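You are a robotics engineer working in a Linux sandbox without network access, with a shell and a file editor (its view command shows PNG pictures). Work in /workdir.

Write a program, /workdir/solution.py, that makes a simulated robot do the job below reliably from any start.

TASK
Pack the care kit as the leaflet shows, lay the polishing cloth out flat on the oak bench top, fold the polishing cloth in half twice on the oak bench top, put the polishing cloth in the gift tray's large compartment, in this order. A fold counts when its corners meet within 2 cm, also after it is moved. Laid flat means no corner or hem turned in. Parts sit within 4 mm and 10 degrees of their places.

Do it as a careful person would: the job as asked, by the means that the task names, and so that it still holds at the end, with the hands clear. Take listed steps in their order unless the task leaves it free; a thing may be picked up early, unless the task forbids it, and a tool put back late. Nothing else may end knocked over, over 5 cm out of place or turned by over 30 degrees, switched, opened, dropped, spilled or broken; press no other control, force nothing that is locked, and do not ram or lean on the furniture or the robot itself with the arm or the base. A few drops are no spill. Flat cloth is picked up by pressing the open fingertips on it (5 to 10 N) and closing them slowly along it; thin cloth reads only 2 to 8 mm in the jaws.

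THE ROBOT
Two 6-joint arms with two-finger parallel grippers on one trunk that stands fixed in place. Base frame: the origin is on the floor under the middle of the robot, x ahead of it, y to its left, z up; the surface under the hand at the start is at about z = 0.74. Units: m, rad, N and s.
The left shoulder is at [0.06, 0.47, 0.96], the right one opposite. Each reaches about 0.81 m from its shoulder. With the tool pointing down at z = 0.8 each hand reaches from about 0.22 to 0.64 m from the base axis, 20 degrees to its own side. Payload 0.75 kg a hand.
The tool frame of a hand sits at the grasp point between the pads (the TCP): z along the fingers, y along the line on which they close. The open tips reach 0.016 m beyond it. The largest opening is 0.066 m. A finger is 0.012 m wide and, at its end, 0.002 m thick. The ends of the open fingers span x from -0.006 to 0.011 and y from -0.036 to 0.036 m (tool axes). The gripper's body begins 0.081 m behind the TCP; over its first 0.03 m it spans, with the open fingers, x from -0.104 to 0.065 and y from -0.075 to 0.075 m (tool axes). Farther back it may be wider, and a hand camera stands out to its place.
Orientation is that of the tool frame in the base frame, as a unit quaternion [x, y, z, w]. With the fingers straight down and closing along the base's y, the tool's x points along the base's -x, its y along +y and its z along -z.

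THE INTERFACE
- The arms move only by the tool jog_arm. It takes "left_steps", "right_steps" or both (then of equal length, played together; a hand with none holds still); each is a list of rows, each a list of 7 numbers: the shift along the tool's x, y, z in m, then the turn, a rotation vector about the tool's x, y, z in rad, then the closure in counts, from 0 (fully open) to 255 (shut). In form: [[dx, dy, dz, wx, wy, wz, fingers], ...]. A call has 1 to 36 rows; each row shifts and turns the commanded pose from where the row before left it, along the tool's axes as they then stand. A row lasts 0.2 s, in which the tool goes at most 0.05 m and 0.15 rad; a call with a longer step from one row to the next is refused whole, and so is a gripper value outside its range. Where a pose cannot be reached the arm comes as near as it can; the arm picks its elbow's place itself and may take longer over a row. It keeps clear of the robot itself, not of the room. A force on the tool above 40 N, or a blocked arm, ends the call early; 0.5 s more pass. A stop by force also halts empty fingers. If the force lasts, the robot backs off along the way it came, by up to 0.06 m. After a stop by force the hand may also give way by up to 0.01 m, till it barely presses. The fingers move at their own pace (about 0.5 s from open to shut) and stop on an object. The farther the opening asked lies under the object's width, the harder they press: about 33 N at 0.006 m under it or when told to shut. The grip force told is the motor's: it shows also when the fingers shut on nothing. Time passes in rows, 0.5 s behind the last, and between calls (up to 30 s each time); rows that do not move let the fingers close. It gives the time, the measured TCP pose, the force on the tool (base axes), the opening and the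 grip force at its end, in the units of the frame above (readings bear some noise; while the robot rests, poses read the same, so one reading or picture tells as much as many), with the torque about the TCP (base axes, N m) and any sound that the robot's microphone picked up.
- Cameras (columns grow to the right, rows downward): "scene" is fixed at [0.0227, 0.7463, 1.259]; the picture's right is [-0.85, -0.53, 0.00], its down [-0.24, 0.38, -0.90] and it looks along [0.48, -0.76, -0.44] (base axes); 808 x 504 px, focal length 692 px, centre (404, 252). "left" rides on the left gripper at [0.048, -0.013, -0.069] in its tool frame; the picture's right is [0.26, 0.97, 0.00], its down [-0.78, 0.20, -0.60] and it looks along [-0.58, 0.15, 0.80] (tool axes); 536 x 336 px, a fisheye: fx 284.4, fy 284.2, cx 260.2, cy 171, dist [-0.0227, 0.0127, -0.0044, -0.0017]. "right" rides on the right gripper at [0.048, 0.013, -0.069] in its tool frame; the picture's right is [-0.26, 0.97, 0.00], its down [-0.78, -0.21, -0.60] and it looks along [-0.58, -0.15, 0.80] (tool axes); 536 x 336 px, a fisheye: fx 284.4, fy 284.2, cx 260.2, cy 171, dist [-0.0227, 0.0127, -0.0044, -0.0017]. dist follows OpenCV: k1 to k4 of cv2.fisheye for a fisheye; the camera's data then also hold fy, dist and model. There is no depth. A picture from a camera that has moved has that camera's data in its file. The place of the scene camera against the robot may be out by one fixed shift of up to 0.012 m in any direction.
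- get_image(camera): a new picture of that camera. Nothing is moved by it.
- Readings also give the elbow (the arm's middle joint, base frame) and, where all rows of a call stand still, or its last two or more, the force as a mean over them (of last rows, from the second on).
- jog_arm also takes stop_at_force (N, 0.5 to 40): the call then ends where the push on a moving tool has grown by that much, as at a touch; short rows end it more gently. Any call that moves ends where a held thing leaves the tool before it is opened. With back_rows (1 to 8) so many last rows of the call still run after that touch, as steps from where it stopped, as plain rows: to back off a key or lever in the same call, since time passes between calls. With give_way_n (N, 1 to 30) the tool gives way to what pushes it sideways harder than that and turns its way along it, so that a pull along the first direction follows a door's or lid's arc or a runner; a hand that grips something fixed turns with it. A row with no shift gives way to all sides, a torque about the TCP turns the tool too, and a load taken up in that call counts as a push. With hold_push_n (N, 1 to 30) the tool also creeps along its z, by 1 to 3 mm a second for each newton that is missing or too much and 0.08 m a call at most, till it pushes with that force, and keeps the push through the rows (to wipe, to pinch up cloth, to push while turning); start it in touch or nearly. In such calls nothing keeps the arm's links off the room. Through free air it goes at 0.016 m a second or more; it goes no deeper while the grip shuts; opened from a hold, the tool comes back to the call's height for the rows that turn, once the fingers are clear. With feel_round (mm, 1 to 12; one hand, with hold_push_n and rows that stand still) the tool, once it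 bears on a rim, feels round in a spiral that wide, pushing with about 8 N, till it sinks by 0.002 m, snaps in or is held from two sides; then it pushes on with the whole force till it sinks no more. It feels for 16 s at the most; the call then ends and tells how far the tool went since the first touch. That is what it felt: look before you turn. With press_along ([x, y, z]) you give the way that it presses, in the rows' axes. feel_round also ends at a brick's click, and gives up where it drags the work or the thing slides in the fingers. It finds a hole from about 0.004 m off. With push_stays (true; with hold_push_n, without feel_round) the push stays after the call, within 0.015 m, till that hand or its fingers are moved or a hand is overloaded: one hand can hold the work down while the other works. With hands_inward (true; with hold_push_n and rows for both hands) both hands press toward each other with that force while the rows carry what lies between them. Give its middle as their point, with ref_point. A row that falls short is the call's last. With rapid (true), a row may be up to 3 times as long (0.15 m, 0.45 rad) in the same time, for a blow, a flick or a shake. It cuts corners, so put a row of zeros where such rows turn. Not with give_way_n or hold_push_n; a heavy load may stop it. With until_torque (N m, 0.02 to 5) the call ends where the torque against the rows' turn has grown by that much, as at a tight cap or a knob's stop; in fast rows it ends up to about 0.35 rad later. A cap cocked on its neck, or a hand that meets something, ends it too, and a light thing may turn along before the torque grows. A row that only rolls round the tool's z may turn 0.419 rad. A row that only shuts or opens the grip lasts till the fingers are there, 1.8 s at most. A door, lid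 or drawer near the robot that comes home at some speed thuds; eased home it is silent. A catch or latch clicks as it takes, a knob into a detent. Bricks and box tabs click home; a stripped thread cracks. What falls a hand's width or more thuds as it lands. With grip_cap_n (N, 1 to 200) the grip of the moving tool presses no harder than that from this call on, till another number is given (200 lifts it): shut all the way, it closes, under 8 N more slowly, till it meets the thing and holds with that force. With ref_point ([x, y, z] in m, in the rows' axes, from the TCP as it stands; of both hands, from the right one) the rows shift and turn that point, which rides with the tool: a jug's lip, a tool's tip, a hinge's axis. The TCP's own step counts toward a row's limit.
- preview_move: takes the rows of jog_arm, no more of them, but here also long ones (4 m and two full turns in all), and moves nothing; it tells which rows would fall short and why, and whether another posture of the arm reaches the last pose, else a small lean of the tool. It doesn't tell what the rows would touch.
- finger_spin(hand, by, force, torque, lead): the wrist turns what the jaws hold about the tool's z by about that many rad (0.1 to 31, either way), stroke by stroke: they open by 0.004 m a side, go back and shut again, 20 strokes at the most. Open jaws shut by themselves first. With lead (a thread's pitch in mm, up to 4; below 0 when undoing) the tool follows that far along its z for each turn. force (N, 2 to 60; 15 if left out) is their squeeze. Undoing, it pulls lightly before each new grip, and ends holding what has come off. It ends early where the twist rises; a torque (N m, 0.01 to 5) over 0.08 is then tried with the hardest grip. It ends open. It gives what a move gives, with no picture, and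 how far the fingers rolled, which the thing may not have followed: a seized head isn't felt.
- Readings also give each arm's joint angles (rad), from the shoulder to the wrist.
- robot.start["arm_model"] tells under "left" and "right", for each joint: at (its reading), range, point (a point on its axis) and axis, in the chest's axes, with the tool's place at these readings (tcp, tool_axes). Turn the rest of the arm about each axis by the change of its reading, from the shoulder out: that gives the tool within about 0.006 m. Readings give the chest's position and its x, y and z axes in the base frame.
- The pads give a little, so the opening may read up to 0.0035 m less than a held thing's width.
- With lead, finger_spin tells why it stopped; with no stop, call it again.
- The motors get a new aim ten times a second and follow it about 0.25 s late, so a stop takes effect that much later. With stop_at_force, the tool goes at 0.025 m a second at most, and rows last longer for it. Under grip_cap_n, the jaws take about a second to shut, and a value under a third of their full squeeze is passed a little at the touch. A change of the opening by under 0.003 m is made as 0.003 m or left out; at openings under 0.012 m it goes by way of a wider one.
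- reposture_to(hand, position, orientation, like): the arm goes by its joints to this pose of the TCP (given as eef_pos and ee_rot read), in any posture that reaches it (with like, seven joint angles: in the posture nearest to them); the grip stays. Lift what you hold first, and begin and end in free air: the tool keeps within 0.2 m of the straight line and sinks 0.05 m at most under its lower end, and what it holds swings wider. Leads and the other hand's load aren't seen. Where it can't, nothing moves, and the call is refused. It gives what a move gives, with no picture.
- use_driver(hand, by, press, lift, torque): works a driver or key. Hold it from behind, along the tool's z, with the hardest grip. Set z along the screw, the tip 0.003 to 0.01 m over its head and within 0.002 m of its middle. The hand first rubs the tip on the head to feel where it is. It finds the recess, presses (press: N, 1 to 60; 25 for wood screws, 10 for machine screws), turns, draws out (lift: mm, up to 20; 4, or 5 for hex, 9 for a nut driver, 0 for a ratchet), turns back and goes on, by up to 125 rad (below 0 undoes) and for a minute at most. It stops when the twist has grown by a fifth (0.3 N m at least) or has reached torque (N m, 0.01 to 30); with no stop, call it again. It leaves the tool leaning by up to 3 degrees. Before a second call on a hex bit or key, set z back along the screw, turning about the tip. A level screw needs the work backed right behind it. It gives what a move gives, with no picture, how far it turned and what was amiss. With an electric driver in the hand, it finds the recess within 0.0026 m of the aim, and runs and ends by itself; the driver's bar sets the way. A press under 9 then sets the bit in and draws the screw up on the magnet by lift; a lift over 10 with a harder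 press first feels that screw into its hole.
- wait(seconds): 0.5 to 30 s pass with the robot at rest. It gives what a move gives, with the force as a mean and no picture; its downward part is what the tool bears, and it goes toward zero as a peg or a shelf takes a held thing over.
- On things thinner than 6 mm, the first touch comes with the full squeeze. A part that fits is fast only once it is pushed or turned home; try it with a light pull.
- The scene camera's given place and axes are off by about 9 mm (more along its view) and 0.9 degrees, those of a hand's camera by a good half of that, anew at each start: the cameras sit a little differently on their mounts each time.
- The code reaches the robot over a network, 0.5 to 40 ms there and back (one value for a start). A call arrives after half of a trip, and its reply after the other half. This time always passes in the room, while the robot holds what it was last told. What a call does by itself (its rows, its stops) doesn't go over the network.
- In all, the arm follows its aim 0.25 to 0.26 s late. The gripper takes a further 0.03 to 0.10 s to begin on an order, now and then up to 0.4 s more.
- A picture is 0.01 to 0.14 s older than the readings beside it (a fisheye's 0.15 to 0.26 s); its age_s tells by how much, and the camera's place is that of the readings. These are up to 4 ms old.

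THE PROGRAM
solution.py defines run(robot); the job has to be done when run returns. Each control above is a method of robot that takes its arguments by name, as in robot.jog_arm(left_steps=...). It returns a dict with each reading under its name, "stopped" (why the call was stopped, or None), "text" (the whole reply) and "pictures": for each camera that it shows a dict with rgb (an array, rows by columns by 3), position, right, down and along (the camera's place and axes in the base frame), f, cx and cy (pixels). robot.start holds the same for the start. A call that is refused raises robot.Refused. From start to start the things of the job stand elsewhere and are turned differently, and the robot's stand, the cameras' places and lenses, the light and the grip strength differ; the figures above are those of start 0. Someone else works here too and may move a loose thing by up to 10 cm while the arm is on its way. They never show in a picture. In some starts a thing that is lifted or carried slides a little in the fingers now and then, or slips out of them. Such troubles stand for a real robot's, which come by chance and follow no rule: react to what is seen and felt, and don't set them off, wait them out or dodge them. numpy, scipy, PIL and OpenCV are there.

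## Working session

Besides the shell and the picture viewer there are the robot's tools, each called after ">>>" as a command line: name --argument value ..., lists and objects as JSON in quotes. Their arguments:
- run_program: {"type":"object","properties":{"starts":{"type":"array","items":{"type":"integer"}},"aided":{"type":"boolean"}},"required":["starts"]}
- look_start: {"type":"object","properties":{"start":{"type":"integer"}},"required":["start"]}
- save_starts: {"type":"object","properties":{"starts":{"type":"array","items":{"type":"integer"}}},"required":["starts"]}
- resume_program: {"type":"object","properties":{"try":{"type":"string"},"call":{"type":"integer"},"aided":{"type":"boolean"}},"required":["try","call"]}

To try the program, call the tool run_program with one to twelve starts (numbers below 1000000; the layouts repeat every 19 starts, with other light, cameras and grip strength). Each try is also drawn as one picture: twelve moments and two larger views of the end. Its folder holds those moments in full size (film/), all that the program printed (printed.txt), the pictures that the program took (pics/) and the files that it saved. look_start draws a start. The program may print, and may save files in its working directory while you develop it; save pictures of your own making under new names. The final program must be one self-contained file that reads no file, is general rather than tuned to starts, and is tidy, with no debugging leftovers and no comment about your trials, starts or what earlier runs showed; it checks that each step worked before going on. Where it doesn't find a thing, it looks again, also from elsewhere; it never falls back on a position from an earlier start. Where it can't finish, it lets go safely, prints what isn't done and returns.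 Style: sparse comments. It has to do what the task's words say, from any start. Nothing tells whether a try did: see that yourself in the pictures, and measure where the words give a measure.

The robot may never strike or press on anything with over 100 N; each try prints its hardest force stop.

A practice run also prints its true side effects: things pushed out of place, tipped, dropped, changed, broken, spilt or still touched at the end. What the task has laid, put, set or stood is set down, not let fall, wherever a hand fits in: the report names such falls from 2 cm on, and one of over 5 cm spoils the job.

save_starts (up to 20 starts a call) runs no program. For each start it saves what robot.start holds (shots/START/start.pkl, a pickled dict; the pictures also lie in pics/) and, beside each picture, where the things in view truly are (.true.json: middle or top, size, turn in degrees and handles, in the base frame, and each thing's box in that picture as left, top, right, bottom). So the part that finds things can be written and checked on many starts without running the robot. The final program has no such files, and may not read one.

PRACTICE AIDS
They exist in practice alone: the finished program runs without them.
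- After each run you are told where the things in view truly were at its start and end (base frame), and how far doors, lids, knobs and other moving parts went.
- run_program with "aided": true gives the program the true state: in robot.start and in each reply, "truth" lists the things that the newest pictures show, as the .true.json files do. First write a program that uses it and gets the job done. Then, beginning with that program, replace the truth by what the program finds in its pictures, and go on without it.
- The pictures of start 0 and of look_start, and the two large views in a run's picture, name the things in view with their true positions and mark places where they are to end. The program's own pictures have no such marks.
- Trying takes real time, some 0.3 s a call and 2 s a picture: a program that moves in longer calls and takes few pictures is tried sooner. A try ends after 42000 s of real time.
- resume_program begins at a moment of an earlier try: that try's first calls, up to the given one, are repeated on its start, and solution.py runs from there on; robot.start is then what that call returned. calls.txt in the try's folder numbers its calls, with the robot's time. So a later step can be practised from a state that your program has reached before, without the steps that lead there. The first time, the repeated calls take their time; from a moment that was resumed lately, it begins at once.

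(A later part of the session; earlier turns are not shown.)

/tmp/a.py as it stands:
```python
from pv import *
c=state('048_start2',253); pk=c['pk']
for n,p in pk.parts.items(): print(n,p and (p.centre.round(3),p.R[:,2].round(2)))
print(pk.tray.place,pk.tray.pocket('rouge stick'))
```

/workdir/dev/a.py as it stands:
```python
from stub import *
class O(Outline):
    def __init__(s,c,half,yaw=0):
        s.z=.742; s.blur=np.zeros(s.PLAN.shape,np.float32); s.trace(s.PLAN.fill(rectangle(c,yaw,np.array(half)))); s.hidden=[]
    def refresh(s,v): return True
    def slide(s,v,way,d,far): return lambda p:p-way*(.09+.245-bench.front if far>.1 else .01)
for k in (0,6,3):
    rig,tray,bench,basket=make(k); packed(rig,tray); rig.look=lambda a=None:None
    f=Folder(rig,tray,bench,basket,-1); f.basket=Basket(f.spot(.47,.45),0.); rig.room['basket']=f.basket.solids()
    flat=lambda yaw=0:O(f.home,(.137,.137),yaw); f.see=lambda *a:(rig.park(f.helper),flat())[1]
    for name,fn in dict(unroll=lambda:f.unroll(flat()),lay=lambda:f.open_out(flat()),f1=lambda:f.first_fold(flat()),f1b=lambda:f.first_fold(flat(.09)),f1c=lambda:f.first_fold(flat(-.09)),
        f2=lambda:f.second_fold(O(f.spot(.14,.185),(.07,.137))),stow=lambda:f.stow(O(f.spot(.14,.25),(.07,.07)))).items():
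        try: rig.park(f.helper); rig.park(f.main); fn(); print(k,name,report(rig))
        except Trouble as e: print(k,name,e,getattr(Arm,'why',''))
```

```bash
cd /workdir; ls; ls src dev; wc -l src/*.py
```

```text
__pycache__
build.py
crop.py
dev
last.sh
mont.py
pics
runs
shots
solution.py
src
start0
tmp
dev:
__pycache__
a.py
acts.sh
b.py
ba1.py
ba2.py
c1.py
cache.py
collect.py
common.py
common_old.py
dry.py
e.py
ed.py
f1.py
f2.py
folds.py
fv.py
g1.py
g2.py
h1.py
k1.py
k2.py
k3.py
kit.py
lag.py
lag2.py
lag3.py
last.py
lg.sh
m1.py
m2.py
m3.py
m4.py
m5.py
m6.py
mid.py
o1.py
off.py
outl.py
p0.py
p1.py
p2.py
p3.py
p4.py
p5.py
p6.py
p7.py
par.sh
pk.sh
pl.sh
pp.py
pr.py
pv.py
reach.py
rec.py
sees.py
show.py
smoke.py
stub.py
sum.sh
t1.py
t2.py
tracer.py
w1.py
x.txt
x2.py
x3.py
x_b.py
x_c.py
x_cloth.py
x_d.py
x_flat.py
x_m.py
x_mid.py
x_n.py
x_pack.py
x_r.py
x_s.py

src:
__pycache__
a_geom.py
b_view.py
c_arm.py
d_rig.py
e_tray.py
f_survey.py
g_bench.py
h_parts.py
i_packer.py
k_outline.py
l_folder.py
   157 src/a_geom.py
   198 src/b_view.py
   162 src/c_arm.py
   156 src/d_rig.py
   197 src/e_tray.py
    79 src/f_survey.py
    94 src/g_bench.py
   178 src/h_parts.py
   318 src/i_packer.py
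   136 src/k_outline.py
   492 src/l_folder.py
  2167 total
```

```bash
cd /workdir; cat dev/mid.py; echo ------; cat dev/x_r.py; echo -----; cat dev/k2.py; echo ----; cat dev/k3.py
```

```text
def take_line(f,o,inset,opening,force,order=1):
    rig,L,Rr=f.rig,f.helper,f.main
    way=heading(o.yaw()); along=np.cross(UP,way)*f.side; reach=o.extreme(way)@way-o.centre@way
    def mid(s):
        wide=(o.extreme(along)-o.centre)@along
        p=o.hem(o.centre+s*wide*along,s*along)-s*inset*along
        return (o.hem(p+reach*way,way)+o.hem(p-reach*way,-way))/2
    _,RL=f.stance(L,[mid(-1)],[bearing(along)],opening)
    RL=max([RL,downward(bearing(along),.35)],key=lambda R:R[2,2])
    def ok(R):
        Q=[(L.solve(*tip_pose(mid(-1),h,RL)),Rr.solve(*tip_pose(mid(1),h,R))) for h in (0,.065)]
        return all(q is not None and rig.apart(L,p,q)>.018 for p in [Q[0][0],Q[1][0]] for q in [Q[0][1],Q[1][1]])
    RR=next(R for lean in np.arange(0,.9,.05) for R in [downward(bearing(along),-lean)] if ok(R))
    R={L:RL,Rr:RR}; S={L:-1,Rr:1}
    rig.park(Rr)
    for a in R: f.hover(a,mid(S[a]),R[a],.05,alone=False)
    before=[mid(-1),mid(1)]
    for a in R: o.refresh(rig.look(a))
    P={a:mid(S[a]) for a in R}; log('mid',mm(before),mm(list(P.values())),RL[:,2].round(2),RR[:,2].round(2),cloth())
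    rig.move({a:[tip_pose(P[a],h,R[a]) for h in (.05,.016)] for a in R},.08,opening=opening,trust=1)
    rig.move({a:[tip_pose(P[a],.003,R[a])] for a in R},.04,trust=0)
    def still(a): f.press(a,[(a.aim(),opening)]*4,force)
    def shut(a):
        widths=[opening]*2+list(np.linspace(opening,0,2+round(opening/.0055)))+[0,0]
        f.press(a,[(a.aim(),w) for w in widths],force); a.opening=0.
    log('down',*[mm(a.tips()-P[a]-[0,0,.74]) for a in R]); still(list(R)[::order][1])
    for a in list(R)[::order]:
        shut(a); rig.look(a); log('shut',a.side,'%.1f'%(a.width*1000),mm(a.tips()-P[a]-[0,0,.74]),cloth())
    f.lift(L,Rr,rise=.02,still=2); log('held',L.width,Rr.width)
    return way,along
def drape(f,end,turn,travel=.18,lean=.3,span=None):
    """end: the middle of the spine at the end"""
    rig,L,Rr=f.rig,f.helper,f.main
    a,b=at(L.tips(),0),at(Rr.tips(),0); c=(a+b)/2; k=span/norm(b-a) if span else 1; half={L:k*(a-c),Rr:k*(b-c)}; R0={x:x.aim()[1] for x in half}
    pull=-rz(turn)@f.AHEAD*(1 if turn==0 else -1) if 0 else (-f.AHEAD if turn==0 else -f.out)
    start=end-travel*pull
    def pose(x,place,h,t=1,l=0):
        R=R0[x] if turn==0 else blend(R0[x],downward(bearing(-R0[x][:,0])),t)
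        return f.over(x,place+rz(t*turn)@half[x],h,rot(np.cross(UP,pull)*l*lean)@rz(t*turn)@R)
    def go(marks,**k):
        rig.move({x:[pose(x,*m) for m in marks] for x in half},.1,**k)
        pic('right')
    go([(c,.09,0)],still=2)
    go([(c,.15,0)]+[(c+t*(start-c),.16,t) for t in (.25,.5,.75,1)],still=5)
    path=[(start+s*travel*pull,h,1,l) for s,h,l in ((0,.135,0),(.17,.112,0),(.42,.072,.2),(.67,.04,.6),(.88,.022,1),(1,.014,1))]
    go(path)
    f.let_go(L,Rr,opening=.025); f.last_seen=end-.07*pull

def wedge(f,arm,o,place,inward,lean=.6,yaw=None,alone=True,bites=(.008,.013,.018)):
    rig=f.rig; R=downward(wrap(2*bearing(inward)+math.pi)/2 if yaw is None else yaw,lean,bearing(inward))
    for bite in bites:
        f.hover(arm,o.hem(place,-inward),R,.04,alone=alone)
        o.refresh(rig.look(arm)); spine=o.hem(place,-inward)
        def pose(depth,opening,height=.001): return tip_pose(spine+depth*inward,height,R)[0]+R[:,1]*np.sign(R[2,1])*opening/2,R
        rig.move({arm:[pose(-.014,.04,h) for h in (.04,.014)]},.08,trust=1)
        rig.move({arm:[pose(-.014,.04)]},.04,trust=0)
        steps=[(-.014,.04),*np.linspace((-.014,.04),(bite,.04),5),*np.linspace((bite,.04),(bite+.004,0),8)]+[(bite+.004,0)]*2
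        f.press(arm,[(pose(*s),s[1]) for s in steps],3)
        rig.look(arm); log('wedge',mm(spine),mm(arm.tips()-spine-[0,0,.74]),'%.1f'%(arm.width*1000),cloth())
        if f.holds(arm): return bite
        f.let_go(arm,opening=.02)
    raise Trouble('no wedge')

def page(f,o,inset=.02,least=.03,back=.45,short=.0,two=True,drift=0,aside=.4):
    rig,L,Rr=f.rig,f.helper,f.main; before=copy.copy(o); n0,n1,f0,f1=f.corners(o)
    way=heading(o.yaw()); out=np.cross(UP,way)*f.side
    far1=before.hem(before.hem(f1-.02*way,out)-inset*out,way); far0=before.hem(before.hem(f0+.02*out,way)-.014*way,-out)
    bite=f.take_hem(Rr,o,n1,way,-out,inset,least=least,layers=2-drift,yaw=bearing(out))
    U=Rr.upright(); arms=[Rr]
    if two:
        U=rot(np.cross(UP,out)*aside)@U; rig.move({Rr:[tip_pose(Rr.tips(),.012,U)]},.1)
        o.refresh(rig.look(Rr)); n0=f.corners(o)[0]
        deep=wedge(f,L,o,o.hem(n0+.02*out,-way)+.014*way,out,alone=False)+.004; arms.append(L)
    def facing(a,t):
        if a is Rr: return rot(np.cross(UP,way)*back*max(0,2*t-1))@U
        return rz(.35*t)@downward(bearing(way),.6,bearing(out))@rz(-2.0*min(1,1.25*t))
    goal={Rr:(far1-bite*way,.14-bite)}
    if two: goal[L]=(far0+deep*out,.126)
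    p={a:at(a.tips(),0) for a in arms}; fold=f.front+.035
    def up(a,share,h,t): return f.over(a,p[a]+share*((fold-p[a]@way)*way+((goal[a][0]-p[a])@out)*out),h+share*(goal[a][1]-.11),facing(a,t))
    rig.move({a:[up(a,0,.04,.1),up(a,.5,.1,.3),up(a,1,.16,.5)] for a in arms},.1,still=2); pic(*[a.side for a in arms])
    for angles in ((1.5,1.0),(.65,.3,0.)):
        moved=before.slide([rig.look(a) for a in arms],way,.07,.2); log('slid',mm(moved(far1)-far1))
        rig.move({a:[f.over(a,moved(goal[a][0])+(r*math.cos(t)-goal[a][1])*way,.013+r*math.sin(t),facing(a,1-t/math.pi)) for t in angles for r in [goal[a][1]-.007-short-.012*math.sin(t)]] for a in arms},.1,still=1)
        pic(*[a.side for a in arms])
    rig.grip(arms,.016,2); pic('right')
    away={Rr:way,L:-out}
    rig.move({a:[(a.aim()[0]+d*away[a]+h*UP,a.aim()[1]) for d,h in ((.012,.001),(.03,.008),(.035,.06))] for a in arms},.05)
    f.last_seen=moved(before.centre)+.07*way

def leaf(f,o,rise=.118,inset=.02,bite=.012,back=.45,short=.0,aside=.3,flap=.02,inward=.075):
    rig,L,Rr=f.rig,f.helper,f.main; before=copy.copy(o); n0,n1,f0,f1=f.corners(o); arms=[Rr,L]
    way=heading(o.yaw()); out=np.cross(UP,way)*f.side
    far1=before.hem(before.hem(f1-.02*way,out)-.025*out,way); far0=before.hem(before.hem(f0+.02*out,way)-.014*way,-out)
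    deep=wedge(f,L,o,o.hem(n0+.02*out,-way)+.014*way,out)+.002
    p=at(L.tips(),0); RL=L.aim()[1]
    rig.move({L:[f.over(L,p+s*inward*out,h*rise,RL) for s,h in ((.1,.4),(.5,.85),(1,1))]},.08,still=2); pic('left')
    R=rot(np.cross(UP,out)*aside)@downward(bearing(-out),.7,bearing(way)); W=.055
    def pose(place,depth,opening,height=.001): return tip_pose(place+depth*way,height,R)[0]+R[:,1]*np.sign(R[2,1])*opening/2,R
    rig.go(Rr,Rr.solve(*pose(n1+.01*out,-.005,W,.05)),W,alone=False,still=1)
    o.refresh(rig.look(Rr)); K=f.corners(o)[1]; P=K+inset*unit(at(L.tips(),0)-.014*way-K); log('K',mm(n1),mm(K),mm(P),cloth())
    rig.move({Rr:[pose(P,-.016,W,h) for h in (.03,.014)]},.08,trust=1)
    rig.move({Rr:[pose(P,-.016,W,.003)]},.04,trust=0); pic('right','left')
    rig.move({Rr:[pose(P,bite,W,.003)]},.03,trust=0,still=1); pic('right','left')
    rig.play({Rr:[Rr.row(Rr.solve(*pose(P,bite,w,.003+.01*(1-w/W))),w) for w in list(np.linspace(W,0,10))+[0,0]]},trust=0); pic('right','left'); log('clamp',Rr.width)
    U=rot(np.cross(UP,out)*aside)@downward(bearing(-out))
    def facing(a,t):
        if a is Rr: return rot(np.cross(UP,way)*(back if t>.5 else .7)*(2*t-1))@U
        return rz(.35*t)@downward(bearing(way),.6,bearing(out))@rz(-2.0*min(1,1.25*t))
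    goal={Rr:(far1-flap*way,.14-flap),L:(far0+deep*out,.126)}
    p={a:at(a.tips(),0) for a in arms}; fold=f.front+.05
    def up(a,share,h,t): return f.over(a,p[a]+share*((fold-p[a]@way)*way+((goal[a][0]-p[a])@out)*out),h[a is L]+share*(goal[a][1]-.11),facing(a,t))
    rig.move({a:[up(a,.2,(.05,.115),.1),up(a,.7,(.11,.12),.3),up(a,1,(.16,.16),.5)] for a in arms},.1,still=2); pic(*[a.side for a in arms])
    for angles in ((1.5,1.0),(.65,.3,0.)):
        moved=before.slide([rig.look(a) for a in arms],way,.07,.2); log('slid',mm(moved(far1)-far1))
        rig.move({a:[f.over(a,moved(goal[a][0])+(r*math.cos(t)-goal[a][1])*way,.013+r*math.sin(t),facing(a,1-t/math.pi)) for t in angles for r in [goal[a][1]-.007-short-.012*math.sin(t)]] for a in arms},.1,still=1)
    pic(*[a.side for a in arms])
    rig.grip(arms,.016,2); pic('right')
    rig.move({a:[(a.aim()[0]+d*way*(1 if a is Rr else .4)+h*UP,a.aim()[1]) for d,h in ((.012,.002),(.025,.012),(.03,.06))] for a in arms},.05)
    f.last_seen=moved(before.centre)+.07*way
------
exec(open('/workdir/dev/x_m.py').read().split('\n#MAIN')[0]); LIMIT=2000
def variant():
    n=int(open('/workdir/tmp/n').read()); open('/workdir/tmp/n','w').write(str(n+1)); return eval(open('/workdir/tmp/v').read())[n]
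#MAIN
@guarded
def run(robot):
    f=at_state(robot,'085')['f']; par=variant()
    o=f.see(.25); log('CHECK',par); f.turn(o,f.spot(.21,.135),0); o=f.see(.25)
    leaf(f,o,**par)
    o=f.see(.2); f2()
-----
exec(open('a.py').read().split('for k in')[0]); exec(open('mid.py').read())
pic=lambda *a:0; log=lambda *a:print('  ',*a) if a[0] in('lean','span','mid') else 0; cloth=lambda:''; C=lambda:np.zeros((4,3))
for k in (0,6):
  for name,fn in dict(page=lambda:leaf(f,O(f.spot(.21,.135),(.137,.069)))).items():
    rig,tray,bench,basket=make(k); packed(rig,tray); rig.look=lambda a=None:None
    f=Folder(rig,tray,bench,basket,-1); f.basket=Basket(f.spot(.47,.45),0.); rig.room['basket']=f.basket.solids()
    try:
        rig.park(f.helper); rig.park(f.main); fn(); print(k,name,report(rig,.012))
    except Trouble as e: import traceback; print(k,name,e,getattr(Arm,'why',''),[(x.name,x.lineno) for x in traceback.extract_tb(e.__traceback__)])
----
exec(open('a.py').read().split('for k in')[0])
rig,tray,bench,basket=make(0); packed(rig,tray); f=Folder(rig,tray,bench,basket,-1); L,Rr=rig.arms; way,out=f.AHEAD,f.out
n0=f.spot(.073,.066); K=n0+.128*out
for yl in (0,math.pi):
 for ll in (.6,.9):
  for inw in (.06,.08):
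    RL=downward(yl,ll,bearing(out)); ql=L.solve(*f.over(L,n0+.014*way+(.01+inw)*out,.118,RL)); r=[]
    for y in (-out,out):
      for aside in (.3,.5,.7):
        R=rot(np.cross(UP,out)*aside)@downward(bearing(y),.7,0); m=[]
        for h,d in ((.003,.012),(.05,-.005)):
            q=Rr.solve(tip_pose(K-.02*out+d*way,h,R)[0]+R[:,1]*np.sign(R[2,1])*.055/2,R); m.append(None if q is None else round(rig.apart(Rr,q,ql)*1000))
        r.append(m)
    print(yl,ll,inw,r)
for y in (-out,out):
  for aside in (.3,.5,.7):
    R=rot(np.cross(UP,out)*aside)@downward(bearing(y),.7,0)
    for w in (.055,0):
        P=(tip_pose(K-.02*out+(-.016 if w else .012)*way,.003 if w else .013,R)[0]+R[:,1]*np.sign(R[2,1])*w/2,R); print(y[1],aside,w,Rr.solve(*P).round(2),round(rig.hand_gap(P,w,touch=('bench',))*1000))
```

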